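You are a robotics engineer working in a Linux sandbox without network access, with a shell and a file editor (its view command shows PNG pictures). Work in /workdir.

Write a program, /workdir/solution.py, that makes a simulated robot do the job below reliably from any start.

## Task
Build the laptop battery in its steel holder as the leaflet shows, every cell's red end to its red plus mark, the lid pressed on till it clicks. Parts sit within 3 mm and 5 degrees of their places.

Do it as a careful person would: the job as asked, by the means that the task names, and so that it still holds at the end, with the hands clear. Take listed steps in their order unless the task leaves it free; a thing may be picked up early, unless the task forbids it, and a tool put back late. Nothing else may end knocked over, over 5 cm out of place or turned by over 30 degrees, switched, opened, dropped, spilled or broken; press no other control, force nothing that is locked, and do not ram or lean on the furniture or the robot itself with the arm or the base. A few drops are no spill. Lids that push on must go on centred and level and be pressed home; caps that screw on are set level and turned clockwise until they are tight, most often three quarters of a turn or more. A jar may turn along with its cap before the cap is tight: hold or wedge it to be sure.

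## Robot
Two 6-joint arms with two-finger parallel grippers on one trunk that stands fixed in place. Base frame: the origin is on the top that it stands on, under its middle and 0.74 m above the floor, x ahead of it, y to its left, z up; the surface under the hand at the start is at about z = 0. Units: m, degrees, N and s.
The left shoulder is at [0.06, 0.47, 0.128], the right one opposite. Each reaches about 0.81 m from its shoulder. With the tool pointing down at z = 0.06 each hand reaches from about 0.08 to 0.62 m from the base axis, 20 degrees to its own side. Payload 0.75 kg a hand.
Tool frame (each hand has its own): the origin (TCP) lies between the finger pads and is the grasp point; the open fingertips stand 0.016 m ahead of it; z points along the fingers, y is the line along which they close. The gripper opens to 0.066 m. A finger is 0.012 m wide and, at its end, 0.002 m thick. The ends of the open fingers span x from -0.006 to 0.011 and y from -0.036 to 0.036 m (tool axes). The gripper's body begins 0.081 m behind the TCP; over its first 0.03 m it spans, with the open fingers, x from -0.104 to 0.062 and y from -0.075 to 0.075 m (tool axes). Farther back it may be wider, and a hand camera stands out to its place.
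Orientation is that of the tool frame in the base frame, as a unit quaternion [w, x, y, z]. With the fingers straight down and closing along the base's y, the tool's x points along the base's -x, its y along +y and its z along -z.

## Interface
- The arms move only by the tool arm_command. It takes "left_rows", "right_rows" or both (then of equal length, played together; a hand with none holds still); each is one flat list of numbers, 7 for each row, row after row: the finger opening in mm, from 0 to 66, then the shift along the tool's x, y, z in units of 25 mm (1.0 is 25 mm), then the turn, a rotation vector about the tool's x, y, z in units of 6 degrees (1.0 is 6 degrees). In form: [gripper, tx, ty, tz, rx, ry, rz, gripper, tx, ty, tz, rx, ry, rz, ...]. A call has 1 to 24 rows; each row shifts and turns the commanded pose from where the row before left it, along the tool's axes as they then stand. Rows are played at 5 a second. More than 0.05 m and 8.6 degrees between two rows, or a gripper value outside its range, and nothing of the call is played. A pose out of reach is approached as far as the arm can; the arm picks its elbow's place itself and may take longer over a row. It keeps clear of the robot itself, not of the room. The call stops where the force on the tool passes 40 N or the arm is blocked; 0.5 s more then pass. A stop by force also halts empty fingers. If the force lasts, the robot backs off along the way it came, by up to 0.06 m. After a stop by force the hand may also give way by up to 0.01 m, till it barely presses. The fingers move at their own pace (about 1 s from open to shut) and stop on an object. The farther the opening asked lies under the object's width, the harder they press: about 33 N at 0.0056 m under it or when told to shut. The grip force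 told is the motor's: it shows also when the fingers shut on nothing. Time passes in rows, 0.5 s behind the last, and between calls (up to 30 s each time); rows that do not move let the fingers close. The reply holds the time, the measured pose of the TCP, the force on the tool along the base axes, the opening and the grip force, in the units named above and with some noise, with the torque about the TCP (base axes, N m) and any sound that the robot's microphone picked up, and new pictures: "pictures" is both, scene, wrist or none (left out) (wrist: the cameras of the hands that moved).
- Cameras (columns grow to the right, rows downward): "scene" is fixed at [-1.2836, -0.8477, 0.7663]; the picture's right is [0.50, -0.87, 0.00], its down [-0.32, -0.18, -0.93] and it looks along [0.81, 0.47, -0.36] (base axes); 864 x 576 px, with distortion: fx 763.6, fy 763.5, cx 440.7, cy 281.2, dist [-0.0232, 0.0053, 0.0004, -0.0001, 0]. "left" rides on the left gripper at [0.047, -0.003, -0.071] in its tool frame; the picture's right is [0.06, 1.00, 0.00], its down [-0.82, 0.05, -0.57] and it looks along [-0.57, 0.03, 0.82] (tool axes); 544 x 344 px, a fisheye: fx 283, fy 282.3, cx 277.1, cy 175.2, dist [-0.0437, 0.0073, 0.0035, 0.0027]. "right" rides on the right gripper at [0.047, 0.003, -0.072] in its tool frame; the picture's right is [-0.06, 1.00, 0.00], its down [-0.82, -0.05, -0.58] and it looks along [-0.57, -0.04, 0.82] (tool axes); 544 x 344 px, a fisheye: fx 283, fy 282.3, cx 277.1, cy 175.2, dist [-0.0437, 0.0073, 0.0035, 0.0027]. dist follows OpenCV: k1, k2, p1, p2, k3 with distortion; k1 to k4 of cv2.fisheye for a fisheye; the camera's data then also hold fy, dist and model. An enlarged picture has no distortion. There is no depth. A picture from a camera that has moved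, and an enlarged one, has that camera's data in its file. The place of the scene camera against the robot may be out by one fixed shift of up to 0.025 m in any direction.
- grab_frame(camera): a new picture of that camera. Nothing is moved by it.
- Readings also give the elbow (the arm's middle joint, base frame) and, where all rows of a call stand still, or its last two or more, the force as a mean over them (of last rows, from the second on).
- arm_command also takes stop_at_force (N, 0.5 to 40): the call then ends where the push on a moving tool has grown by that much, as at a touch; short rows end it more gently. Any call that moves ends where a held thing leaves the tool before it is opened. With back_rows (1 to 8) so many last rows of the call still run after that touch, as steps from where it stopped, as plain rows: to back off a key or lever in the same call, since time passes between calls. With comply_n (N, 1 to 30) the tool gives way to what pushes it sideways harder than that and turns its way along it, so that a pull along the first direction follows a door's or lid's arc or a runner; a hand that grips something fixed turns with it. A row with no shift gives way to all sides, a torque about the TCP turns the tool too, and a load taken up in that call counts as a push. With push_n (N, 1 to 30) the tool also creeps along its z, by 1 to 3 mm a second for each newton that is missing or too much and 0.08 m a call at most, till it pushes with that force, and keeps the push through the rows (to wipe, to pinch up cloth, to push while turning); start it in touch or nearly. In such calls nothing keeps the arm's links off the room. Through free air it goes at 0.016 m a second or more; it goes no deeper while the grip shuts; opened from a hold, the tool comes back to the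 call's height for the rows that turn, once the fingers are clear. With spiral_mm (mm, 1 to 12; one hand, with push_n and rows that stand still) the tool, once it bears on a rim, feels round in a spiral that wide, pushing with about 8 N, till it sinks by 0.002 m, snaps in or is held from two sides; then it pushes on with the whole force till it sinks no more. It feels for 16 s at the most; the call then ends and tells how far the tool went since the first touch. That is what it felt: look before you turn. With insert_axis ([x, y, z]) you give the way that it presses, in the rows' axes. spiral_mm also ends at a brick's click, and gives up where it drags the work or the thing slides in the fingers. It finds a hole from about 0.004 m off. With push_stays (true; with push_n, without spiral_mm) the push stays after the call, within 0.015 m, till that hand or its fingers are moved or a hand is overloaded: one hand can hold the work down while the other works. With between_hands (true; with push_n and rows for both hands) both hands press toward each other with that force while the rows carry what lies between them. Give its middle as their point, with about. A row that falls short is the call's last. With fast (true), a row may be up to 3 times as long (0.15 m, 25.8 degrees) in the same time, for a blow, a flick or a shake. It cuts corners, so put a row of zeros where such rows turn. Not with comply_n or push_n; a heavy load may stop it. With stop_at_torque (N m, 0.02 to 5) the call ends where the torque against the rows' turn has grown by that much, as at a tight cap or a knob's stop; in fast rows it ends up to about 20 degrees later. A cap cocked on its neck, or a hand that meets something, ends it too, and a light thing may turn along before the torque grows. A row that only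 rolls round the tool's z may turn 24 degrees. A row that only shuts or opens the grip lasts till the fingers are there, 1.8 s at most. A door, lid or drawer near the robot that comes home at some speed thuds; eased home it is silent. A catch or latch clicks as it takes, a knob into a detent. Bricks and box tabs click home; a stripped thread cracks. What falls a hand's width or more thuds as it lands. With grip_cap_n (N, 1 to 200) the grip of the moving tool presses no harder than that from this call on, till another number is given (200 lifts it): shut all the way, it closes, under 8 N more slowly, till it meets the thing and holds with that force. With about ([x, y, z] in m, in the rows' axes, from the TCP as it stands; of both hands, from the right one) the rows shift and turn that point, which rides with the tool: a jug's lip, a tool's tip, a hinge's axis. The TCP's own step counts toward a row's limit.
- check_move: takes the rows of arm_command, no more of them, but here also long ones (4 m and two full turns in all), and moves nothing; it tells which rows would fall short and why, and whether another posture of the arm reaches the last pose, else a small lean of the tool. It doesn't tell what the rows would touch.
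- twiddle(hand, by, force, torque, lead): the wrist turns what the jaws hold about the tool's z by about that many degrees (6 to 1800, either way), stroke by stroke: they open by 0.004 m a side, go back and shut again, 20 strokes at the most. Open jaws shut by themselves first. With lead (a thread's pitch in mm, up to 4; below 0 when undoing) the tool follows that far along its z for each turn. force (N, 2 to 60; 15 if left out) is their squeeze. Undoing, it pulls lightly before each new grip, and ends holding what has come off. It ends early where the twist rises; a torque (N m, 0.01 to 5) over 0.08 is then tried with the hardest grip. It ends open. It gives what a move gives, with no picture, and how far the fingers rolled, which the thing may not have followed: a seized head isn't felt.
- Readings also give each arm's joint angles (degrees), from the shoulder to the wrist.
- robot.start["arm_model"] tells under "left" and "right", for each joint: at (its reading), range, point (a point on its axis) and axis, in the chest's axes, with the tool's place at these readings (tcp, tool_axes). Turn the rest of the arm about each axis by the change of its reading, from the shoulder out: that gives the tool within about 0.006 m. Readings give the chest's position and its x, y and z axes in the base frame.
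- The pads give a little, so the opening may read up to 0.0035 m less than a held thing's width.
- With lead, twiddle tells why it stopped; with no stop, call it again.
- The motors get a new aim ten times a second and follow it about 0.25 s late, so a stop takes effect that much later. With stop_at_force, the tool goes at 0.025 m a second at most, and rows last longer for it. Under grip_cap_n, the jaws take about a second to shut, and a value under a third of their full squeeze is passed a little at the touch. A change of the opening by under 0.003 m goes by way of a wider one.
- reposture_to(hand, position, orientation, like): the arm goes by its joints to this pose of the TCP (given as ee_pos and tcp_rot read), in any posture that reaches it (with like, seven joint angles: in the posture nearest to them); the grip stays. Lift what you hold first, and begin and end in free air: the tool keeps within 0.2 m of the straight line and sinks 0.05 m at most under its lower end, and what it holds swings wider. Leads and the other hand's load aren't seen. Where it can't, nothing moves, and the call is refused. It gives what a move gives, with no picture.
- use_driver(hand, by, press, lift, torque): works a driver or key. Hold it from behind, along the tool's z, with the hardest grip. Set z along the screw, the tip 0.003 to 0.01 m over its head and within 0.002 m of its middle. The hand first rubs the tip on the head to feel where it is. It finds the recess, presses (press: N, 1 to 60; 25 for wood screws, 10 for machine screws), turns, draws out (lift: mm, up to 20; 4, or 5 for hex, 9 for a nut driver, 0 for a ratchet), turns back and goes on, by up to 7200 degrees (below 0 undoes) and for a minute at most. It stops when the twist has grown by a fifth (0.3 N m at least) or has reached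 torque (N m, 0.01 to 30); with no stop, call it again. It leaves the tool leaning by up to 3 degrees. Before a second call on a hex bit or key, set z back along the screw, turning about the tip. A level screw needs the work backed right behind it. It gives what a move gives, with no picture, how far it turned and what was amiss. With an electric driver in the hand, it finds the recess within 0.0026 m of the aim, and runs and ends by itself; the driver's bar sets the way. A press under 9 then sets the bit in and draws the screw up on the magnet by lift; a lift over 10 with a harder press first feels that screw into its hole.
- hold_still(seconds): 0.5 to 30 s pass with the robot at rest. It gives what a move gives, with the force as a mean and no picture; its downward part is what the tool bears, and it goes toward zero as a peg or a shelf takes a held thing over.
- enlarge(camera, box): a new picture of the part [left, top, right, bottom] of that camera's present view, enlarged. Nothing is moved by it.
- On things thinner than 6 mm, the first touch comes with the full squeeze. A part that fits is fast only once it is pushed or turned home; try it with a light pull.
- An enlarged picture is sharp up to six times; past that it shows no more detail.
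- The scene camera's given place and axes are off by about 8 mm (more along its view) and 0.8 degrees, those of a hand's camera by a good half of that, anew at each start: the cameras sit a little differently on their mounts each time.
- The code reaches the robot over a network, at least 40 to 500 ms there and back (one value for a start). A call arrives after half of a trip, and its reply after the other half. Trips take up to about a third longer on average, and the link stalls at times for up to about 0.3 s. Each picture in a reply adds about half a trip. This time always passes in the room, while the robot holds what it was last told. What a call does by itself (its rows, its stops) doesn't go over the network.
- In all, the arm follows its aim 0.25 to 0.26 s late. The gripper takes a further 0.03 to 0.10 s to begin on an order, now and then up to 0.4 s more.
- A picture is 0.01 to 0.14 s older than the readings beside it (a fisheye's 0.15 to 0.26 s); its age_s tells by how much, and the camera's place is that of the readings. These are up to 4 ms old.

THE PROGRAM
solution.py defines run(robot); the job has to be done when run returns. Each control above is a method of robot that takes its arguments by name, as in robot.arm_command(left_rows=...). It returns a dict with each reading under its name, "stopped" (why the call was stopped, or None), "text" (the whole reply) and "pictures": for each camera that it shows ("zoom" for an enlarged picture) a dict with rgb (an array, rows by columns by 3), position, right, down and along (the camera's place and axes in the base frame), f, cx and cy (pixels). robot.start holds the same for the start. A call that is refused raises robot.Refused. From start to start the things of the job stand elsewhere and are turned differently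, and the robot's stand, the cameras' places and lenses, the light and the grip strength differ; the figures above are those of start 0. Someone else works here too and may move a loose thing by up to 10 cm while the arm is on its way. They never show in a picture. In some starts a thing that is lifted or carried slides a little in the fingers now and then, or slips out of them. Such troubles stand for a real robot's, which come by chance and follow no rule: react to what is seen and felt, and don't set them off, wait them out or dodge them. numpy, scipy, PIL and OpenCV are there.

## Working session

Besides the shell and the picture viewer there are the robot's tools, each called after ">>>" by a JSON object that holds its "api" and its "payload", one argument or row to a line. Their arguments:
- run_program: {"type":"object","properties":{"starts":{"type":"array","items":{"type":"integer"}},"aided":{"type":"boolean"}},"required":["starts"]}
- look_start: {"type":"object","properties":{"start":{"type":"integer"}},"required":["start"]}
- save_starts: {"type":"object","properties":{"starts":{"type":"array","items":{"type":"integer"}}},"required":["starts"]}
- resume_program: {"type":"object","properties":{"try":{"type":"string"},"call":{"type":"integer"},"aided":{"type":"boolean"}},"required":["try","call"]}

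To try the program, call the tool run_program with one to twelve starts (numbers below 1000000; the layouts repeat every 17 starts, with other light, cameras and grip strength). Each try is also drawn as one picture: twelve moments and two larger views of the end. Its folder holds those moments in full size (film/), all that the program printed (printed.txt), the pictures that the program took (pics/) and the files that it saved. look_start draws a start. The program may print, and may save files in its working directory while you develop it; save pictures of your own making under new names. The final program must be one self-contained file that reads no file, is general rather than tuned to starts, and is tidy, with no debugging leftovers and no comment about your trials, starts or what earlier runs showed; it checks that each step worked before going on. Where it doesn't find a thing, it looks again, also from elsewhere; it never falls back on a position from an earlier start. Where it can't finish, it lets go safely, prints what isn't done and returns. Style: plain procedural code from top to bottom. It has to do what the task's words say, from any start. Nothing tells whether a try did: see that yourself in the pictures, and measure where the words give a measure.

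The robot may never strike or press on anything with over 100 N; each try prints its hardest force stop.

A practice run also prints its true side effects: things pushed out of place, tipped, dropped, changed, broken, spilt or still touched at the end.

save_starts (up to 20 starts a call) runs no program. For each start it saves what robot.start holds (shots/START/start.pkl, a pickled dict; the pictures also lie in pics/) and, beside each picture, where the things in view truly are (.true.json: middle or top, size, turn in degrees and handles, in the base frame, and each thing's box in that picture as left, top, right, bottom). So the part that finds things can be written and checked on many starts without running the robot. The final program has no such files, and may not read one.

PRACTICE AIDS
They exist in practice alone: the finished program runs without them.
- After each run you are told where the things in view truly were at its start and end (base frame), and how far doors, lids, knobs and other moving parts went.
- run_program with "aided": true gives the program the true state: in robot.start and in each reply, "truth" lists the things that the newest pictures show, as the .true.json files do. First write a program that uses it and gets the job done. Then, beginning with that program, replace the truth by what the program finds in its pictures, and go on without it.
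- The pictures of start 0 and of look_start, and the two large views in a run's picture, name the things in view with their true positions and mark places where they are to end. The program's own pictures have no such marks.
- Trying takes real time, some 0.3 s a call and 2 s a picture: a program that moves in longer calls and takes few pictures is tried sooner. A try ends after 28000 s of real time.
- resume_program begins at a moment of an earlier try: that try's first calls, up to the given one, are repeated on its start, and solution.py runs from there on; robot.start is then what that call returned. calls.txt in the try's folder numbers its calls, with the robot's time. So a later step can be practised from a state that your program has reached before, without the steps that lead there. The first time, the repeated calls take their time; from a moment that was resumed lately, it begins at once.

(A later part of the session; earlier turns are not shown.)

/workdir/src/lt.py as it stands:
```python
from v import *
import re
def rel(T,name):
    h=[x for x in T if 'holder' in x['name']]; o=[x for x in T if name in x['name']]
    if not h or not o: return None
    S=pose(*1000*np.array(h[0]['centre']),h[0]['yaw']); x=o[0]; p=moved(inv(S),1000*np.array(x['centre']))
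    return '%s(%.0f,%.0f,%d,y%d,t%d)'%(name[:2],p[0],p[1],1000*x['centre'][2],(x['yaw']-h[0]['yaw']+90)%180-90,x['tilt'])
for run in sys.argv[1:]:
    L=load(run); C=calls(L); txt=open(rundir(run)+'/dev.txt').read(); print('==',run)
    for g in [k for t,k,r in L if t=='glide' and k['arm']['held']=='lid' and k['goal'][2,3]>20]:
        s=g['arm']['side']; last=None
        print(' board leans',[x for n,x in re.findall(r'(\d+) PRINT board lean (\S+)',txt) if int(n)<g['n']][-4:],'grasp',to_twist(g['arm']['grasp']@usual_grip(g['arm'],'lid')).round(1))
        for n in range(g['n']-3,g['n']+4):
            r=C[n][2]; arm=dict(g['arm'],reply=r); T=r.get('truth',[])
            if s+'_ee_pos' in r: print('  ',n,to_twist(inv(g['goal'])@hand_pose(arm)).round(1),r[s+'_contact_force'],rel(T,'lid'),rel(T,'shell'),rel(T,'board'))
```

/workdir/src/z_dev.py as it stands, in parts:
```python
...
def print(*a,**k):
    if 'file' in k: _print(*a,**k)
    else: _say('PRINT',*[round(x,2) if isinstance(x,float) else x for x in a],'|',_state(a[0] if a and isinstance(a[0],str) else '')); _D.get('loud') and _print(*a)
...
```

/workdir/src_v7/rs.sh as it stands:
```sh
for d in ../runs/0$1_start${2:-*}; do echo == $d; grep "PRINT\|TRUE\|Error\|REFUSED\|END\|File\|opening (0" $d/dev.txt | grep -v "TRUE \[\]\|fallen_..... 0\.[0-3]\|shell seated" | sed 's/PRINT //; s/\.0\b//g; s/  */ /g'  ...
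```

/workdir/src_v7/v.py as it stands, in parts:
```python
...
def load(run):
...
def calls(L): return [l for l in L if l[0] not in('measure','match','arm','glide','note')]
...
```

```bash
cd /workdir/src; grep TRIAL ../runs/043*/dev.txt | sed 's/..\/runs\/043_start//; s/\/dev.txt//'; python3 -W ignore lt3.py 43; cat lt3.py; cat rs.sh
```

```text
61:1388 TRIAL first ([0, 0, 0], [(29, 0)])
61:1440 TRIAL 26 [0, 0, 0] ([0, 0, 0], [(29, 0)])
61:1497 TRIAL 29 [0, 0, 1] ([0, 0, 1], [(29, 0)])
61:1578 TRIAL 54 [0, 0, 2] ([0, 0, 2], [(29, 0)])
61:1648 TRIAL 43 [0, 0, 2] ([0, 0, 2], [(29, 0)])
61:1746 TRIAL 25 [0, 0, 1] ([0, 0, 1], [(29, 0)])
61:1799 TRIAL 27 [0, 0, 1] ([0, 0, 0], [(29, 0)])
63:2025 TRIAL first ([0, 0, 2], [(29, 0)])
64:1164 TRIAL first ([0, 0, 1], [(29, 0)])
64:1425 TRIAL 194 [0, 0, 0] ([0, 0, 1], [(30, 1)])
64:1496 TRIAL 46 [0, 0, 1] ([0, 0, 4], [(29, 0)])
64:1702 TRIAL 133 [0, 0, 0] ([0, 0, 1], [(29, 0)])
64:1785 TRIAL 54 [0, 0, 1] ([0, 0, 1], [(29, 0)])
67:1457 TRIAL first ([0, 0, 2], [(29, 0)])
67:1507 TRIAL 25 [0, 0, 2] ([0, 0, 2], [(29, 0)])
67:1622 TRIAL 49 [0, 0, 1] ([0, 0, 1], [(29, 0)])
67:1673 TRIAL 25 [0, 0, 2] ([0, 0, 2], [(29, 0)])
67:1788 TRIAL 49 [0, 0, 0] ([0, 0, 0], [(29, 0)])
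69:1281 TRIAL first ([0, 0, 0], [(29, 0)])
69:1364 TRIAL 55 [0, 0, 1] ([0, 0, 2], [(29, 0)])
69:1421 TRIAL 29 [0, 0, 2] ([0, 0, 2], [(29, 0)])
69:1492 TRIAL 45 [0, 0, 2] ([0, 0, 2], [(29, 0)])
69:1588 TRIAL 24 [0, 0, 0] ([0, 0, 0], [(29, 0)])
69:1644 TRIAL 29 [0, 0, 1] ([0, 0, 2], [(29, 0)])
69:1738 TRIAL 66 [0, 0, 2] ([0, 0, 3], [(29, 0)])
74:1082 TRIAL first ([0, 0, 1], [(29, 0)])
74:1138 TRIAL 29 [0, 0, 2] ([0, 0, 2], [(29, 0)])
74:1212 TRIAL 46 [0, 0, 2] ([0, 0, 3], [(29, 0)])
74:1306 TRIAL 28 [0, 0, 0] ([0, 0, 7], [(29, 0)])
74:1422 TRIAL 46 [0, 0, 0] ([0, 0, 0], [(29, 0)])
74:1476 TRIAL 28 [0, 0, 1] ([0, 0, 1], [(29, 0)])
74:1532 TRIAL 28 [0, 0, 2] ([0, 0, 2], [(29, 0)])
43:61 [ 0.9  0.8 39.6] [0.1 0.2 0. ] ,y0,t0) sh(-0,-0,1 [0, 0, 0] li(-0,-0,39,y0,t0)
43:61 [-1.5 -0.2 39.3] [ 1.6  0.9 -0.1] ,y0,t0) sh(1,-0,1 [0, 0, 0] li(1,-0,36,y0,t0)
43:61 [-0.4  0.9 38.4] [0.3 0.1 0. ] ,y0,t1) sh(1,-0,1 [0, 0, 0] li(1,-0,29,y0,t0)
43:61 [ 1.2  0.7 39. ] [-1.3  0.3  0.1] ,y0,t1) sh(1,-0,1 [1, 1, 1] li(0,1,38,y0,t1)
43:61 [-0.1  1.  38.8] [ 0.3 -0.1 -0.1] ,y0,t2) sh(1,-0,1 [2, 2, 2] li(1,-0,35,y0,t1)
43:61 [-1.3  1.1 39.5] [ 1.2 -0.  -0.1] ,y0,t1) sh(1,-0,1 [2, 2, 2] li(1,-1,29,y0,t0)
43:61 [-0.6  1.  38.9] [ 0.7 -0.6 -0.1] ,y0,t2) sh(1,-0,1 [2, 2, 2] li(1,-0,35,y0,t2)
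43:61 [-1.   0.9 36.9] [ 0.9 -0.4 -0. ] ,y0,t2) sh(1,-0,1 [2, 2, 2] li(1,-1,29,y0,t0)
43:61 [ 0.2  0.4 39.7] [-0.7  0.7  0.1] ,y0,t1) sh(1,-0,1 [1, 1, 1] li(1,1,37,y0,t0)
43:61 [-0.2  1.1 39.1] [ 0.  -0.2 -0. ] ,y0,t2) sh(1,-0,1 [1, 1, 1] li(1,1,37,y0,t1)
43:62 [ 8.6  0.2 39.2] [-0.2 -0.4 -0.1] ,y0,t0) sh(0,-1,1 [0, 0, 0] li(8,-1,38,y0,t0)
43:63 [ 3.1 -1.1 39.3] [-0.5  0.6 -0. ] ,y0,t1) sh(0,0,1 [2, 2, 2] li(3,0,36,y0,t1)
43:63 [ 2.1  0.  38.4] [ 0.  -0.1  0.3] ,y0,t1) sh(0,0,1 [1, 1, 1] li(3,0,32,y0,t3)
43:63 [-0.9  0.  39.1] [1.1 0.3 0. ] ,y0,t0) sh(0,0,1 [1, 1, 1] li(1,-1,35,y0,t0)
43:63 [ 0.8  1.1 36.7] [-0.7 -1.  -0.3] y-1,t0) sh(0,0,1 [1, 1, 1] li(1,1,37,y-1,t1)
43:63 [ 0.5 -1.  38.2] [-0.3  1.  -0.1] y-1,t1) sh(0,0,1 [1, 1, 1] li(-0,1,39,y0,t1)
43:63 [ 0.6  0.3 39.4] [-0.2 -0.3  0.1] ,y0,t2) sh(0,0,1 [1, 1, 1] li(0,0,37,y0,t2)
43:64 [ 0.1 -0.9 36.6] [0.2 0.3 0. ] ,y0,t1) sh(0,-0,1 [0, 0, 0] li(1,0,34,y0,t1)
43:64 [-0.7  0.2 38.1] [0.6 0.3 0. ] ,y0,t1) sh(0,-1,1 [0, 0, 0] li(-2,-1,37,y0,t1)
43:64 [nan nan nan] [-0.2 -0.4  0. ] ,y0,t2) sh(1,-1,1 [1, 1, 1] li(-1,-0,38,y0,t1)
43:64 [-1.7  1.2 38.1] [ 1.1 -0.5  0.1] ,y0,t1) sh(1,-1,1 [1, 1, 1] li(1,0,29,y0,t0)
43:64 [ 4.2 -0.7 39.3] [-1.2  0.1 -0. ] ,y0,t1) sh(1,0,1 [0, 0, 0] li(5,-0,38,y0,t1)
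43:64 [ 1.4 -0.9 39.1] [ 1.4  0.5 -0. ] ,y0,t1) sh(1,0,1 [0, 0, 0] li(3,-2,33,y0,t6)
43:64 [ 2.1 -0.2 39.6] [0.4 0.6 0.1] ,y0,t1) sh(1,0,1 [1, 1, 1] li(4,1,36,y0,t0)
43:64 [ 1.1 -0.3 37.2] [ 1.2  0.4 -0. ] ,y0,t0) sh(1,0,1 [1, 1, 1] li(3,0,30,y0,t1)
43:64 [ 1.   0.2 39.4] [-0.1 -0.4  0.3] ,y1,t1) sh(1,0,1 [1, 1, 2] li(3,-1,34,y0,t1)
43:64 [nan nan nan] [-1.8  1.  -0. ] ,y0,t0) sh(1,0,1 [2, 2, 2] li(-1,-0,42,y0,t1)
43:64 [ 0.8  0.7 38.6] [ 0.5  0.4 -0.2] ,y0,t1) sh(0,-1,1 [0, 0, 0] li(2,0,34,y0,t1)
43:64 [-0.6  1.1 39.1] [1.  0.1 0.1] ,y0,t0) sh(1,-1,1 [0, 0, 0] li(1,1,35,y0,t1)
43:64 [-0.1  0.8 38.4] [ 0.3  0.4 -0. ] ,y0,t0) sh(1,-1,1 [0, 0, 0] li(1,0,38,y0,t0)
43:64 [ 1.1  1.3 38.9] [-0.7 -0.4 -0.1] ,y0,t2) sh(1,-1,1 [1, 1, 1] li(2,-1,36,y0,t2)
43:64 [ 1.1  0.9 37.8] [-0.3 -0.2 -0.1] ,y0,t1) sh(1,-1,1 [1, 1, 1] li(2,0,37,y0,t2)
43:64 [ 1.1  0.3 38. ] [-0.2 -0.3  0.3] ,y0,t1) sh(1,0,1 [1, 1, 1] li(3,-1,36,y0,t1)
43:64 [ 0.6  0.  37.8] [-0.   0.1 -0.1] ,y0,t1) sh(1,0,1 [1, 1, 1] li(1,0,37,y0,t1)
43:67 [ 2.7  0.4 36.4] [-1.9  0.3  0.2] ,y0,t0) sh(-1,-1,1 [1, 1, 1] li(1,-2,35,y0,t0)
43:67 [nan nan nan] [-0.6  0.4 -0.2] ,y0,t1) sh(-1,-1,1 [2, 2, 2] li(-1,-1,40,y0,t0)
43:67 [ 1.4  0.5 39.1] [-0.8  0.5  0.2] ,y0,t1) sh(-1,-1,1 [2, 2, 2] li(-1,-0,29,y0,t0)
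43:67 [ 0.8  0.3 38.6] [ 0.3  0.2 -0.1] ,y0,t1) sh(-1,-0,1 [1, 1, 1] li(1,-1,34,y0,t0)
43:67 [nan nan nan] [-1.5 -0.3 -0. ] ,y0,t1) sh(0,0,1 [1, 1, 1] li(-1,-0,41,y0,t1)
43:67 [ 0.  -0.1 38.6] [ 0.3  0.5 -0.1] ,y0,t2) sh(0,0,1 [2, 2, 2] li(-0,1,29,y0,t0)
43:67 [ 0.1 -0.8 39.7] [ 0.1  0.4 -0. ] ,y0,t0) sh(0,0,1 [0, 0, 0] li(1,-1,37,y0,t0)
43:67 [ 0.  -0.2 37.4] [ 0.4  0.2 -0. ] ,y0,t0) sh(0,0,1 [0, 0, 0] li(-1,-0,29,y0,t0)
43:69 [-0.4 -0.4 39.7] [1.  0.4 0.1] ,y0,t0) sh(-0,1,1 [0, 0, 0] li(1,1,36,y0,t0)
43:69 [ 0.   0.9 38.6] [ 0.7 -0.4  0. ] ,y0,t2) sh(-0,1,1 [1, 1, 1] li(2,0,35,y0,t2)
43:69 [ 0.   0.4 38.5] [ 1. -0.  0.] ,y0,t1) sh(-0,1,1 [1, 1, 1] li(2,0,35,y0,t2)
43:69 [-0.2  0.3 38.4] [1.2 0.  0. ] ,y0,t1) sh(-0,1,1 [2, 2, 2] li(1,1,29,y0,t0)
43:69 [ 1.2  0.5 37. ] [-0.3 -0.4 -0. ] ,y0,t2) sh(-0,1,1 [2, 2, 2] li(1,1,35,y0,t2)
43:69 [ 2.2 -0.9 35.4] [-1.5  0.8 -0.2] ,y0,t2) sh(-0,1,1 [2, 2, 2] li(3,2,35,y0,t1)
43:69 [-0.1 -0.4 36.1] [ 0.9  0.3 -0.1] ,y0,t1) sh(-0,1,1 [2, 2, 2] li(-0,1,29,y0,t0)
43:69 [ 0.8  0.1 37.7] [-0.  0.  0.] ,y0,t1) sh(-0,1,1 [0, 0, 0] li(0,0,29,y0,t0)
43:69 [ 1.2  0.5 38.3] [-0.2  0.7 -0.1] ,y0,t2) sh(0,0,1 [1, 1, 1] li(1,1,37,y0,t2)
43:69 [ 1.3  1.7 38.8] [-0.5 -0.7 -0. ] ,y0,t2) sh(0,0,1 [2, 2, 2] li(3,2,35,y0,t1)
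43:69 [-0.1  0.2 38.1] [0.7 0.6 0.2] ,y1,t1) sh(0,0,1 [2, 2, 2] li(3,3,34,y0,t1)
43:69 [ 0.6  1.3 38.9] [ 0.2 -0.2  0.2] ,y1,t1) sh(0,0,1 [3, 3, 3] li(-0,1,37,y0,t1)
43:74 [ 0.2 -1.2 39.8] [0.3 0.  0.1] ,y2,t1) sh(0,0,1 [0, 0, 0] li(1,-1,39,y2,t1)
43:74 [nan nan nan] [-1.3  0.4 -0. ] ,y1,t0) sh(0,0,1 [0, 0, 0] li(-0,-1,41,y1,t1)
43:74 [ 0.1 -1.6 39. ] [ 0.7  1.  -0.1] ,y1,t1) sh(0,0,1 [2, 2, 2] li(1,-0,37,y1,t1)
43:74 [ 1.1 -2.1 38.3] [-0.3  1.7 -0. ] ,y1,t1) sh(0,0,1 [2, 2, 2] li(2,-2,35,y1,t1)
43:74 [ 0.6 -0.1 39.1] [ 0.3 -0.3 -0. ] ,y1,t1) sh(0,0,1 [2, 2, 2] li(1,-1,37,y1,t1)
43:74 [ 1.8 -1.5 39.4] [-0.1  0.9  0. ] ,y1,t1) sh(-1,0,1 [0, 0, 0] li(1,-1,37,y1,t1)
43:74 [ 1.7 -0.2 39.6] [0.3 0.7 0. ] ,y1,t1) sh(-1,-1,1 [0, 0, 0] li(1,-1,37,y1,t1)
43:74 [-0.1  0.1 39.3] [1.3 0.2 0. ] ,y1,t1) sh(-0,-1,1 [0, 0, 0] li(0,0,29,y1,t0)
43:74 [ 0.3  0.  38.9] [ 0.6  0.2 -0.2] ,y0,t1) sh(-0,-1,1 [1, 1, 1] li(1,-1,37,y1,t1)
43:74 [ 0.3 -0.2 39.5] [ 0.3  0.4 -0. ] ,y1,t1) sh(-0,-1,1 [2, 2, 2] li(1,-2,36,y1,t1)
import sys; A=sys.argv[1:]; sys.argv[1:]=[]
from lt import *
def get(T,w):
    o=[x for x in T if w in x['name']]; return o[0] if o else None
for d in sorted(sum([glob.glob('../runs/0%s_*'%a) for a in A],[])):
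    run='%d:%s'%(int(d[8:11]),d.split('start')[1]); L=load(run); C=calls(L); first=1
    for g in [k for t,k,r in L if t=='glide' and k['arm']['held']=='lid' and k['goal'][2,3]>18]:
        s=g['arm']['side']; es=[]
        S=pose(*1000*np.array(get(C[g['n0']][2]['truth'],'shell')['centre']),bearing((g['arm']['things']['holder']@g['arm']['shell'])[:,0]))
        H=lambda n:hand_pose(dict(g['arm'],reply=C[n][2]))
        for n in range(g['n0']+1,g['n']+1):
            T=C[n][2]['truth']; es.append(1000*np.array(get(T,'lid')['centre'])-H(n)[:3,3])
        p=moved(inv(S),H(g['n'])[:3,3]+np.mean(es[-9:],0))
        tl=[get(C[n][2]['truth'],'board')['tilt'] for n in (g['n0'],g['n'],g['n']+4)]
        print(run,p.round(1)+(0,0,18),to_twist(inv(g['goal'])@H(g['n']))[[0,1,5]].round(1),rel(C[g['n']][2]['truth'],'lid')[-7:],rel(C[g['n']][2]['truth'],'shell')[:-8],tl,rel(C[g['n']+4][2]['truth'],'lid'))
for d in ../runs/0$1_start${2:-*}; do echo == $d; grep "PRINT\|TRUE\|Error\|REFUSED\|END\|File\|opening (0" $d/dev.txt | grep -v "TRUE \[\]\|fallen_..... 0\.[0-3]\|shell seated" | sed 's/PRINT //; s/\.0\b//g; s/  */ /g' | cut -c1-120 | head -${3:-40}; done
```

```bash
cd /workdir/src; cat ../runs/043_start70/dev.txt | cut -c1-200 | head -60; cat ../runs/043_start70/printed.txt
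```

```text
6 match ('blue', 'yellow') [(1.04, 150, 12, -99)] 0.4s
14 PRINT trouble the holder is not where it was seen | 
17 match ('blue', 'yellow') [(0.39, 87, 50, -108)] 0.4s
19 match ('blue', 'yellow') [(0.75, 90, 52, -108)] 0.4s
27 PRINT trouble the holder is not where it was seen | 
30 match ('blue', 'yellow') [(0.38, 87, 52, -108)] 0.6s
32 match ('blue', 'yellow') [(0.77, 90, 55, -108)] 0.6s
40 PRINT trouble the holder is not where it was seen | 
43 match ('blue', 'yellow') [(0.38, 87, 52, -108)] 0.6s
45 match ('blue', 'yellow') [(0.78, 90, 55, -108)] 0.5s
53 PRINT trouble the holder is not where it was seen | 
56 match ('blue', 'yellow') [(0.39, 90, 52, -108)] 0.6s
58 match ('blue', 'yellow') [(0.78, 90, 52, -108)] 0.4s
66 PRINT trouble the holder is not where it was seen | 
69 match ('blue', 'yellow') [(0.37, 87, 52, -108)] 0.6s
71 match ('blue', 'yellow') [(0.77, 90, 52, -108)] 0.7s
79 PRINT trouble the holder is not where it was seen | 
79 PRINT Stopped, as the holder is not where it was seen. Not done: shell, plate 1, plate 2, board, cell 1, cell 2, cell 3, cell 4, cell 5, cell 6, lid, pressing the lid on | 
80 END sh pl pl bo ce ce ce ce ce ce li
```

```bash
cd /workdir/src; ls ../runs/043_start70 ../runs/043_start70/pics; cat lt.py; cat ld.py; python3 -W ignore -c "
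import sys; sys.argv[1:]=[]
from lt import *
L=load('43:70'); C=calls(L)
for n in range(0,30):
    t,k,r=C[n]
    if 'truth' in r: 
        h=[x for x in r['truth'] if 'holder' in x['name']]
        print(n,t,(1000*np.array(r['left_ee_pos'])).round() if 'left_ee_pos' in r else '',r.get('left_contact_force'),h and (h[0]['centre'],h[0]['yaw']), r.get('time_s'))
"
```

```text
../runs/043_start70:
calls.txt
dev.txt
film
film.png
log.pkl
pics
printed.txt
solution.py

../runs/043_start70/pics:
000_left.json
000_left.png
000_right.json
000_right.png
000_scene.json
000_scene.png
008_left.json
008_left.png
010_left.json
010_left.png
011_zoom.json
011_zoom.png
012_left.json
012_left.png
015_left.json
015_left.png
016_zoom.json
016_zoom.png
017_left.json
017_left.png
021_left.json
021_left.png
024_left.json
024_left.png
026_left.json
026_left.png
027_zoom.json
027_zoom.png
028_left.json
028_left.png
031_left.json
031_left.png
032_zoom.json
032_zoom.png
033_left.json
033_left.png
037_left.json
037_left.png
040_left.json
040_left.png
042_left.json
042_left.png
043_zoom.json
043_zoom.png
045_left.json
045_left.png
047_left.json
047_left.png
048_zoom.json
048_zoom.png
049_left.json
049_left.png
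054_left.json
054_left.png
057_left.json
057_left.png
059_left.json
059_left.png
060_zoom.json
060_zoom.png
061_left.json
061_left.png
064_left.json
064_left.png
065_zoom.json
065_zoom.png
066_left.json
066_left.png
070_left.json
070_left.png
073_left.json
073_left.png
075_left.json
075_left.png
076_zoom.json
076_zoom.png
077_left.json
077_left.png
080_left.json
080_left.png
081_zoom.json
081_zoom.png
082_left.json
082_left.png
086_left.json
086_left.png
088_left.json
088_left.png
091_left.json
091_left.png
092_zoom.json
092_zoom.png
093_left.json
093_left.png
096_left.json
096_left.png
097_zoom.json
097_zoom.png
098_left.json
098_left.png
from v import *
import re
def rel(T,name):
    h=[x for x in T if 'holder' in x['name']]; o=[x for x in T if name in x['name']]
    if not h or not o: return None
    S=pose(*1000*np.array(h[0]['centre']),h[0]['yaw']); x=o[0]; p=moved(inv(S),1000*np.array(x['centre']))
    return '%s(%.0f,%.0f,%d,y%d,t%d)'%(name[:2],p[0],p[1],1000*x['centre'][2],(x['yaw']-h[0]['yaw']+90)%180-90,x['tilt'])
for run in sys.argv[1:]:
    L=load(run); C=calls(L); txt=open(rundir(run)+'/dev.txt').read(); print('==',run)
    for g in [k for t,k,r in L if t=='glide' and k['arm']['held']=='lid' and k['goal'][2,3]>20]:
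        s=g['arm']['side']; last=None
        print(' board leans',[x for n,x in re.findall(r'(\d+) PRINT board lean (\S+)',txt) if int(n)<g['n']][-4:],'grasp',to_twist(g['arm']['grasp']@usual_grip(g['arm'],'lid')).round(1))
        for n in range(g['n']-3,g['n']+4):
            r=C[n][2]; arm=dict(g['arm'],reply=r); T=r.get('truth',[])
            if s+'_ee_pos' in r: print('  ',n,to_twist(inv(g['goal'])@hand_pose(arm)).round(1),r[s+'_contact_force'],rel(T,'lid'),rel(T,'shell'),rel(T,'board'))
# lid: truth (shell frame) and belief at end of glide, before release, after release
from v import *
import re
for run in sys.argv[1:]:
    L=load(run); C=calls(L); D=open(rundir(run)+'/dev.txt').read().split('\n')
    i=[k for k,l in enumerate(D) if '== pick lid' in l]
    if not i: continue
    D=D[i[-1]:]; g=[int(l.split()[0]) for l in D if ' glide ' in l]; o=[int(l.split()[0]) for l in D if 'opening (66' in l]
    if len(g)<2 or not o: continue
    print(run,[l.split('lid 1')[1][:38] for l in D if 'measure lid' in l][2:5])
    def st(n):
        T=C[n][2]['truth']; f=lambda w:[x for x in T if w in x['name']]
        s=f('shell')[0]; S=pose(*1000*np.array(s['centre']),s['yaw']); l=f('lid')[0]
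        return '%d:(%.1f,%.1f,z%.0f,y%d,t%d) bo%s pl%s'%(n,*moved(inv(S),1000*np.array(l['centre']))[:2],1000*l['centre'][2],(l['yaw']-s['yaw']+90)%180-90,l['tilt'],[x['tilt'] for x in f('board')],[x['tilt'] for x in f('plate')])
    print('   ',st(g[1]),st(o[0]-2),st(o[0]-1),st(o[0]),st(o[0]+1))
0 start [433. 406. 252.] [-0.3, -1.1, 0.2] ([0.138, 0.007, 0.009], -99.0) 0.0
1 arm_command [222. 328. 218.] [1.4, -0.7, 0.4] ([0.138, 0.007, 0.009], -99.0) 5.0
2 arm_command [222. 328. 217.] [1.1, 0.4, 0.9] ([0.138, 0.007, 0.009], -99.0) 10.4
3 arm_command [222. 328. 217.] [0.2, -0.4, -0.2] ([0.138, 0.007, 0.009], -99.0) 11.8
4 arm_command [157. 222. 192.] [-0.3, 1.9, -0.8] ([0.138, 0.007, 0.009], -99.0) 14.2
5 arm_command [164.  20. 196.] [-0.8, 3.9, -0.7] ([0.138, 0.007, 0.009], -99.0) 16.6
6 arm_command [164.  20. 196.] [-0.4, 4.1, -2.2] ([0.138, 0.007, 0.009], -99.0) 17.6
7 arm_command [142.  -3. 118.] [0.4, -4.2, 0.3] ([0.138, 0.007, 0.009], -99.0) 19.7
8 arm_command [142.  -3. 118.] [0.6, -3.4, 1.0] ([0.138, 0.007, 0.009], -99.0) 20.7
9 enlarge  None ([0.138, 0.007, 0.009], -99.0) None
10 arm_command [142.  -3. 118.] [0.5, -3.5, 0.1] ([0.138, 0.007, 0.009], -99.0) 22.3
11 arm_command [137. -18.  73.] [0.3, -0.4, 0.5] ([0.095, 0.053, 0.009], -108.0) 23.9
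12 arm_command [137. -17.  72.] [-0.7, -0.5, 1.2] ([0.095, 0.053, 0.009], -108.0) 24.9
13 enlarge  None ([0.095, 0.053, 0.009], -108.0) None
14 arm_command [137. -17.  72.] [-0.1, -0.9, 0.7] ([0.095, 0.053, 0.009], -108.0) 26.4
15 arm_command [166. 225. 190.] [-0.3, 0.0, -1.8] ([0.095, 0.053, 0.009], -108.0) 31.5
16 arm_command [174.  25. 205.] [-0.8, 5.0, -2.1] ([0.095, 0.053, 0.009], -108.0) 33.9
17 arm_command [174.  25. 205.] [-1.1, 4.0, -1.8] ([0.095, 0.053, 0.009], -108.0) 34.9
18 arm_command [235.  61. 187.] [2.0, -4.7, 1.2] ([0.095, 0.053, 0.009], -108.0) 36.9
19 arm_command [235.  61. 187.] [1.1, -4.2, 1.3] ([0.095, 0.053, 0.009], -108.0) 37.9
20 arm_command [102.  47. 125.] [0.4, -2.9, -0.2] ([0.095, 0.053, 0.009], -108.0) 40.5
21 arm_command [102.  48. 125.] [0.4, -3.0, -0.4] ([0.095, 0.053, 0.009], -108.0) 41.5
22 enlarge  None ([0.095, 0.053, 0.009], -108.0) None
23 arm_command [102.  48. 125.] [-0.8, -1.4, 0.8] ([0.095, 0.053, 0.009], -108.0) 43.1
24 arm_command [93. 30. 73.] [0.6, 0.6, 0.3] ([0.095, 0.053, 0.009], -108.0) 44.9
25 arm_command [93. 30. 72.] [1.0, -0.9, 0.9] ([0.095, 0.053, 0.009], -108.0) 45.9
26 enlarge  None ([0.095, 0.053, 0.009], -108.0) None
27 arm_command [93. 30. 72.] [1.1, -0.2, 0.3] ([0.095, 0.053, 0.009], -108.0) 47.6
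28 arm_command [167. 224. 191.] [-0.4, 0.5, -0.9] ([0.095, 0.053, 0.009], -108.0) 52.6
29 arm_command [173.  24. 205.] [-0.7, 4.3, -2.4] ([0.095, 0.053, 0.009], -108.0) 55.0
```

View /workdir/runs/043_start70/film.png

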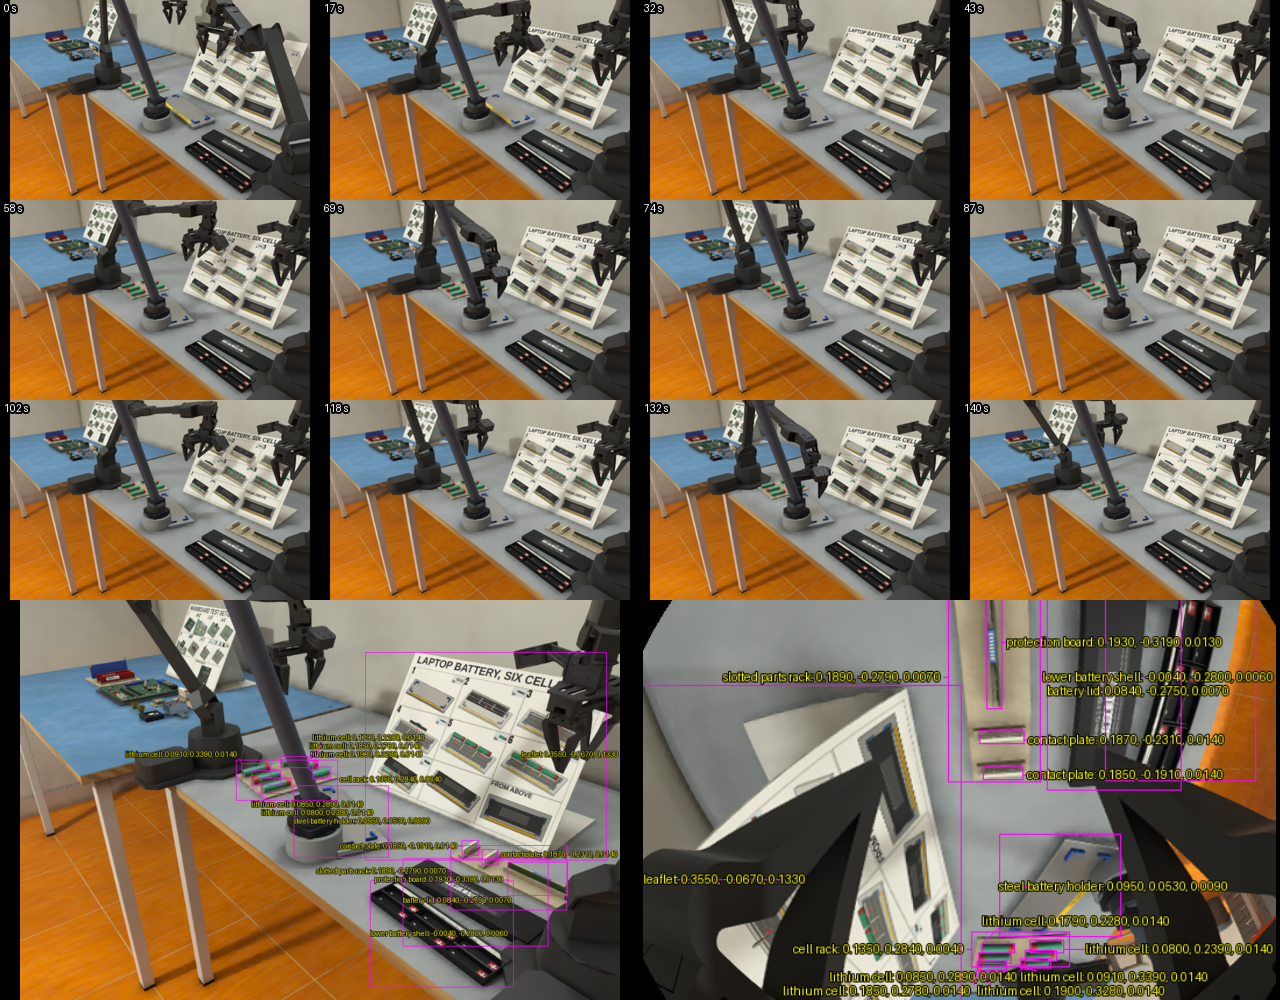

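```bash
cd /workdir/src; cat v.py | head -70; cat hp.py; cat sm.py; cat mk.py; cat rc.py
```

```text
import os; os.environ['OMP_NUM_THREADS']=os.environ['OPENBLAS_NUM_THREADS']='1'
from main import *
import main, pickle, sys, glob
np.set_printoptions(precision=2,suppress=True,linewidth=200)
def rundir(run):
    a,b=run.split(':'); return f'/workdir/runs/{int(a):03d}_start{b}'
def load(run):
    out=[]
    with open(rundir(run)+'/log.pkl','rb') as f:
        while True:
            try: out.append(pickle.load(f))
            except (EOFError,pickle.UnpicklingError): break
    files=sorted((os.path.basename(f) for f in glob.glob(rundir(run)+'/pics/*.png')),key=lambda f:int(f.split('_')[0]))
    mine=[p['file'] for t,k,r in calls(out)[1:] for p in r.get('pictures',{}).values()]
    FILES[run]={}
    for cam in ('left','right','zoom','scene'):
        m=[f for f in mine if cam in f]; g=[f for f in files if cam in f]
        FILES[run].update(zip(m,g[len(g)-len(m):]))
    return out
FILES={}
def calls(L): return [l for l in L if l[0] not in('measure','match','arm','glide','note')]
def fill(run,view):
    for p in view['pictures']: p['rgb']=cv2.imread(rundir(run)+'/pics/'+FILES[run][p['file']])[...,::-1].copy()
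    return view
def sheet(ims,cols,out='m1.png',scale=1):
    w=max(i.shape[1] for i in ims); rows=[]
    for k in range(0,len(ims),cols):
        g=ims[k:k+cols]; W=np.zeros((max(i.shape[0] for i in g),w*cols,3),np.uint8)
        for j,i in enumerate(g): W[:i.shape[0],j*w:j*w+i.shape[1]]=i
        rows.append(W)
    W=np.vstack(rows)
    if scale!=1: W=cv2.resize(W,None,fx=scale,fy=scale,interpolation=cv2.INTER_AREA if scale<1 else cv2.INTER_CUBIC)
    cv2.imwrite('/workdir/pics/'+out,W[...,::-1])
def bright(rgb,label):
    im=np.ascontiguousarray((255*(rgb/255)**.65).astype(np.uint8)); cv2.putText(im,label,(3,14),0,.5,(255,255,0),1,cv2.LINE_AA); return im
def overlay(im,p,view,things,names):
    lens=inv(view['camera']); others=view['others']+[(lens@things[n],SHAPES[kind(n)]) for n in things if n not in names]
    b=outline(p,lens,[(things[n],SHAPES[kind(n)]) for n in names],others)
    if len(b['points'])<2: return
    find_edges(b,4); ok=(b['clear']>.2)&(norm(b['edges']-b['pixels'],axis=1)<1.6)
    for q,o in zip(b['pixels'],ok): cv2.circle(im,tuple(np.round(q*16).astype(int)),12,(0,255,0) if o else (255,0,255),-1,cv2.LINE_AA,4)
def images(run,ns,L=None):
    L=L or load(run); ims=[]
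    for n in ns:
        for f in sorted(f for f in FILES[run] if f.startswith(f'{n:03d}_')):
            im=bright(cv2.imread(rundir(run)+'/pics/'+FILES[run][f])[...,::-1],f'{run} {n}'); done=set()
            for t,k,r in L[::-1]:
                if t=='measure':
                    for p in k['view']['pictures']:
                        if p['file']==os.path.basename(f) and not set(k['names'])<=done:
                            if not done: things=k['after']
                            fill(run,k['view']); overlay(im,p,k['view'],things,[m for m in k['names'] if m not in done and m in things]); done|=set(k['names'])
            ims.append(im)
    return ims
if __name__=='__main__':
    ims=[]
    for a in sys.argv[1:]:
        if ':' in a: run=a; L=load(run)
        elif '-' in a: ims+=images(run,range(int(a.split('-')[0]),int(a.split('-')[1])+1),L)
        else: ims+=images(run,[int(a)],L)
    ims.sort(key=lambda i:i.shape[0]); sheet(ims,min(3,len(ims)))
from v import *
ims=[]
for run in sys.argv[1:]:
    L=load(run); out=[]
    for t,k,r in L:
        if t=='measure' and k['names'][0].startswith('plate') and k['doubt']==GRIPS['plate']['slip'][0] and len(k['view']['pictures'])==2:
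            view=fill(run,k['view']); n=k['names'][0]; th=dict(k['things'])
            s=measure(view,th,[n],*GRIPS['plate']['slip'],least=-1); a=to_twist(inv(k['things'][n])@th[n])
            eye=inv(view['hand'])@view['camera']
            v2=dict(view,others=view['others']+[(inv(eye),[box((-5,40),(-20,20),(12,13),'hidden')])]); th=dict(k['things'])
            s2=measure(v2,th,[n],(0.2,3,2,4,.7,.7),(0,12,0,0,0,0),least=-1); b=to_twist(inv(k['things'][n])@th[n])
            print(run,k['n'],'%.2f'%s,a[1:4].round(1),'| %.2f'%s2,b[1:4].round(1))
            p=view['pictures'][1]; im=bright(p['rgb'],''); overlay(im,p,v2,th,[n]); im=np.ascontiguousarray(im[180:480,200:350]); cv2.putText(im,f'{run} {k["n"]}',(3,14),0,.5,(255,255,0),1); ims.append(im)
sheet(ims,10)
import sys,glob,re
for d in sorted(glob.glob('/workdir/runs/%03d_*'%int(sys.argv[1])),key=lambda d:int(d.split('start')[1])):
    L=open(d+'/dev.txt').read().split('\n'); out=[]; last=None; part=''; picks={}
    for l in L:
        m=re.match(r'(\d+) == pick (.*) (left|right)',l)
        if m: part=m[2]; picks[part]=picks.get(part,0)+1
        m=re.match(r'(\d+) PRINT (trouble|Stopped|The \w+ hand) (.*) \|',l)
        if m:
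            if m[3]==last: out[-1]+='*'
            else: out.append('%s[%s]%s'%(m[1],part,m[3][:38]))
            last=m[3]
        if 'Traceback' in l: out.append('CRASH')
    def tl(tag):
        x=[l for l in L if re.match(r'\d+ '+tag,l)]
        return ''.join(re.findall(r'(?:pl|bo)\([^)]*,t(\d+)\)',x[-1]) and [t+',' for t in re.findall(r'(?:pl|bo)\([^)]*,t(\d+)\)',x[-1])]) if x else '-'
    ok=any('lid has clicked' in l for l in L)
    print(d.split('start')[1],'DONE' if ok else 'FAIL','tilts',tl('upright'),tl('before press'),tl('END'),'repicks',{k:v for k,v in picks.items() if v>1},'|','; '.join(out))
# usage: mk.py RUN CALL exp.py  -> dev solution with the state at that call embedded as ARMS, THINGS
from v import *
import base64, subprocess
L=load(sys.argv[1]); n=int(sys.argv[2]); arms={}; things={}; c=-1; job=None
for t,k,r in L:
    if t=='arm': arms[k['side']]=k
    elif t=='glide': arms[k['arm']['side']]=k['arm']; last=k['arm']['side']
    elif t=='measure': things=k['after']
    elif t=='note': job=k; last=None
    elif t!='match':
        c+=1
        if c>n: break
def plain(x):
    if isinstance(x,np.ndarray): return 'np.array(%r)'%x.tolist()
    if isinstance(x,dict): return '{'+','.join('%r:%s'%(k,plain(v)) for k,v in x.items() if k!='reply')+'}'
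    if isinstance(x,list): return '['+','.join(map(plain,x))+']'
    if isinstance(x,np.generic): return repr(x.item())
    return repr(x)
open('_state.py','w').write('\nARMS=%s\nTHINGS=%s\nJOB=%s\nLAST=%r\n'%(plain(arms),plain(things),plain(job),last)+'''
def _arms(robot):
    for a in ARMS.values(): a.update(robot=robot,reply=robot.start); _put(('arm',a,None))
    return ARMS
def _job(robot):
    built=JOB[0]['built']; _D['job']=JOB
    for a in JOB:
        if a['side']==LAST: a.update(ARMS[LAST])
        a.update(robot=robot,reply=robot.start,built=built); _put(('arm',a,None))
    JOB.sort(key=lambda a:hand_pose(a)[2,3])
    return JOB
def _all(tag): _say(tag,' '.join(n[:2]+_state(n) for n in SEATS))
def _truth(arm,name):
    return [((1000*np.array(x['centre'])).round().tolist(),x['yaw'],x['tilt']) for x in arm['reply'].get('truth',[]) if name in x['name']]
''')
subprocess.run(['./build.sh','z_dev.py','_state.py']+sys.argv[3:])
# rc.py RUN DEVCALL -> the line of calls.txt with the same robot time
from v import *
C=calls(load(sys.argv[1])); t=C[int(sys.argv[2])][2]['time_s']; print(t)
import re
for l in open(rundir(sys.argv[1])+'/calls.txt'):
    if any(abs(float(x)-t)<.25 for x in re.findall(r'\d+\.\d',l)): print(l.strip()[:100])
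```

```bash
cd /workdir/src; cat > mv.py <<'E'
from v import *
import re
tot=0
for d in sorted(glob.glob('../runs/0*')):
    n=int(d[8:11])
    if n<int(sys.argv[1]) or not os.path.exists(d+'/log.pkl'): continue
    run='%d:%s'%(n,d.split('start')[1])
    try: C=calls(load(run))
    except Exception as e: continue
    if 'truth' not in C[0][2] or C[0][2]['time_s']>0: continue
    tot+=1; last={}
    for i,(t,k,r) in enumerate(C):
        T=r.get('truth',[])
        for w in ('holder','cell rack','parts rack','lid','shell','leaflet'):
            o=[x for x in T if w in x['name']]
            if not o: continue
            p=1000*np.array(o[0]['centre'])
            if w in last and norm(p-last[w][0])>22 and abs(p[2]-last[w][0][2])<2 and (p[2]<10 or w=='leaflet') and i-last[w][2]<=2:
                print(run,i,'/',len(C),w,last[w][0],last[w][1],'->',p,o[0]['yaw'],'%.0f'%norm(p-last[w][0]))
            last[w]=(p,o[0]['yaw'],i)
print(tot)
E
time python3 -W ignore mv.py 1
```

```text
Traceback (most recent call last):
  File "/workdir/src/mv.py", line 10, in <module>
    if 'truth' not in C[0][2] or C[0][2]['time_s']>0: continue
       ^^^^^^^^^^^^^^^^^^^^^^
ValueError: The truth value of an array with more than one element is ambiguous. Use a.any() or a.all()

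real	0m1.020s
user	0m0.728s
sys	0m0.072s
```

```bash
cd /workdir/src; sed -i "s/    if 'truth' not in C\[0\]\[2\]/    if not C or not isinstance(C[0][2],dict) or 'truth' not in C[0][2]/" mv.py; time python3 -W ignore mv.py 1
```

```text
14:2 63 / 563 parts rack [ 189. -279.    7.] -88.0 -> [ 235. -263.    7.] -72.0 49
14:2 63 / 563 lid [  84. -275.    7.] -89.0 -> [ 167. -248.    7.] -72.0 87
14:2 108 / 563 lid [ 162. -250.    7.] -72.0 -> [  87. -243.    7.] -92.0 75
18:0 9 / 15 holder [151.  20.   9.] -74.0 -> [212.  51.   9.] -70.0 68
18:0 10 / 15 holder [212.  51.   9.] -70.0 -> [234.  62.   9.] -71.0 25
18:5 11 / 15 holder [129.  31.   9.] -89.0 -> [203.  17.   9.] -104.0 75
26:19 64 / 1033 shell [  -4. -280.    6.] -93.0 -> [ -17. -216.    6.] -92.0 65
26:19 342 / 1033 leaflet [355. -67. 133.] -87.0 -> [473. -23. 133.] -70.0 126
26:22 80 / 552 shell [   1. -300.    6.] -89.0 -> [   1. -272.    6.] -89.0 28
26:25 58 / 440 shell [ -14. -284.    6.] -90.0 -> [ -23. -373.    6.] -91.0 89
30:25 11 / 3090 holder [152.  14.   9.] -96.0 -> [196.   9.   9.] -96.0 44
30:25 12 / 3090 holder [196.   9.   9.] -96.0 -> [235.   6.   9.] -96.0 39
32:34 10 / 468 holder [151.  20.   9.] -74.0 -> [208.  21.   9.] -74.0 57
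32:35 57 / 966 shell [251. 230.   6.] 87.0 -> [285. 186.   6.] 85.0 56
32:44 12 / 1701 holder [157.  23.   9.] -81.0 -> [91.  9.  9.] -82.0 67
36:18 10 / 466 holder [178. -45.   9.] 78.0 -> [109. -32.   9.] 78.0 70
41:52 58 / 1298 shell [251. 230.   6.] 87.0 -> [264. 301.   6.] 87.0 72
43:63 527 / 2062 shell [   9. -286.    6.] -86.0 -> [ -22. -208.    6.] -85.0 84
43:70 11 / 81 holder [138.   7.   9.] -99.0 -> [95. 53.  9.] -108.0 63
84
real	0m42.099s
user	0m36.603s
sys	0m1.208s
```

```bash
cd /workdir/src; cat raw.py; python3 -W ignore v.py 43:70 17 19 23 27 21 25
```

```text
from v import *
ims=[]
for a in sys.argv[1:]:
    if ':' in a: run=a; L=load(run)
    else:
        for f in sorted(f for f in FILES[run] if f.startswith(f'{int(a.rstrip("z")):03d}_') and (not a.endswith('z') or 'zoom' in f)):
            ims.append(bright(cv2.imread(rundir(run)+'/pics/'+FILES[run][f])[...,::-1],f'{run} {a}'))
ims.sort(key=lambda i:i.shape[0]); sheet(ims,min(3,len(ims)))
```

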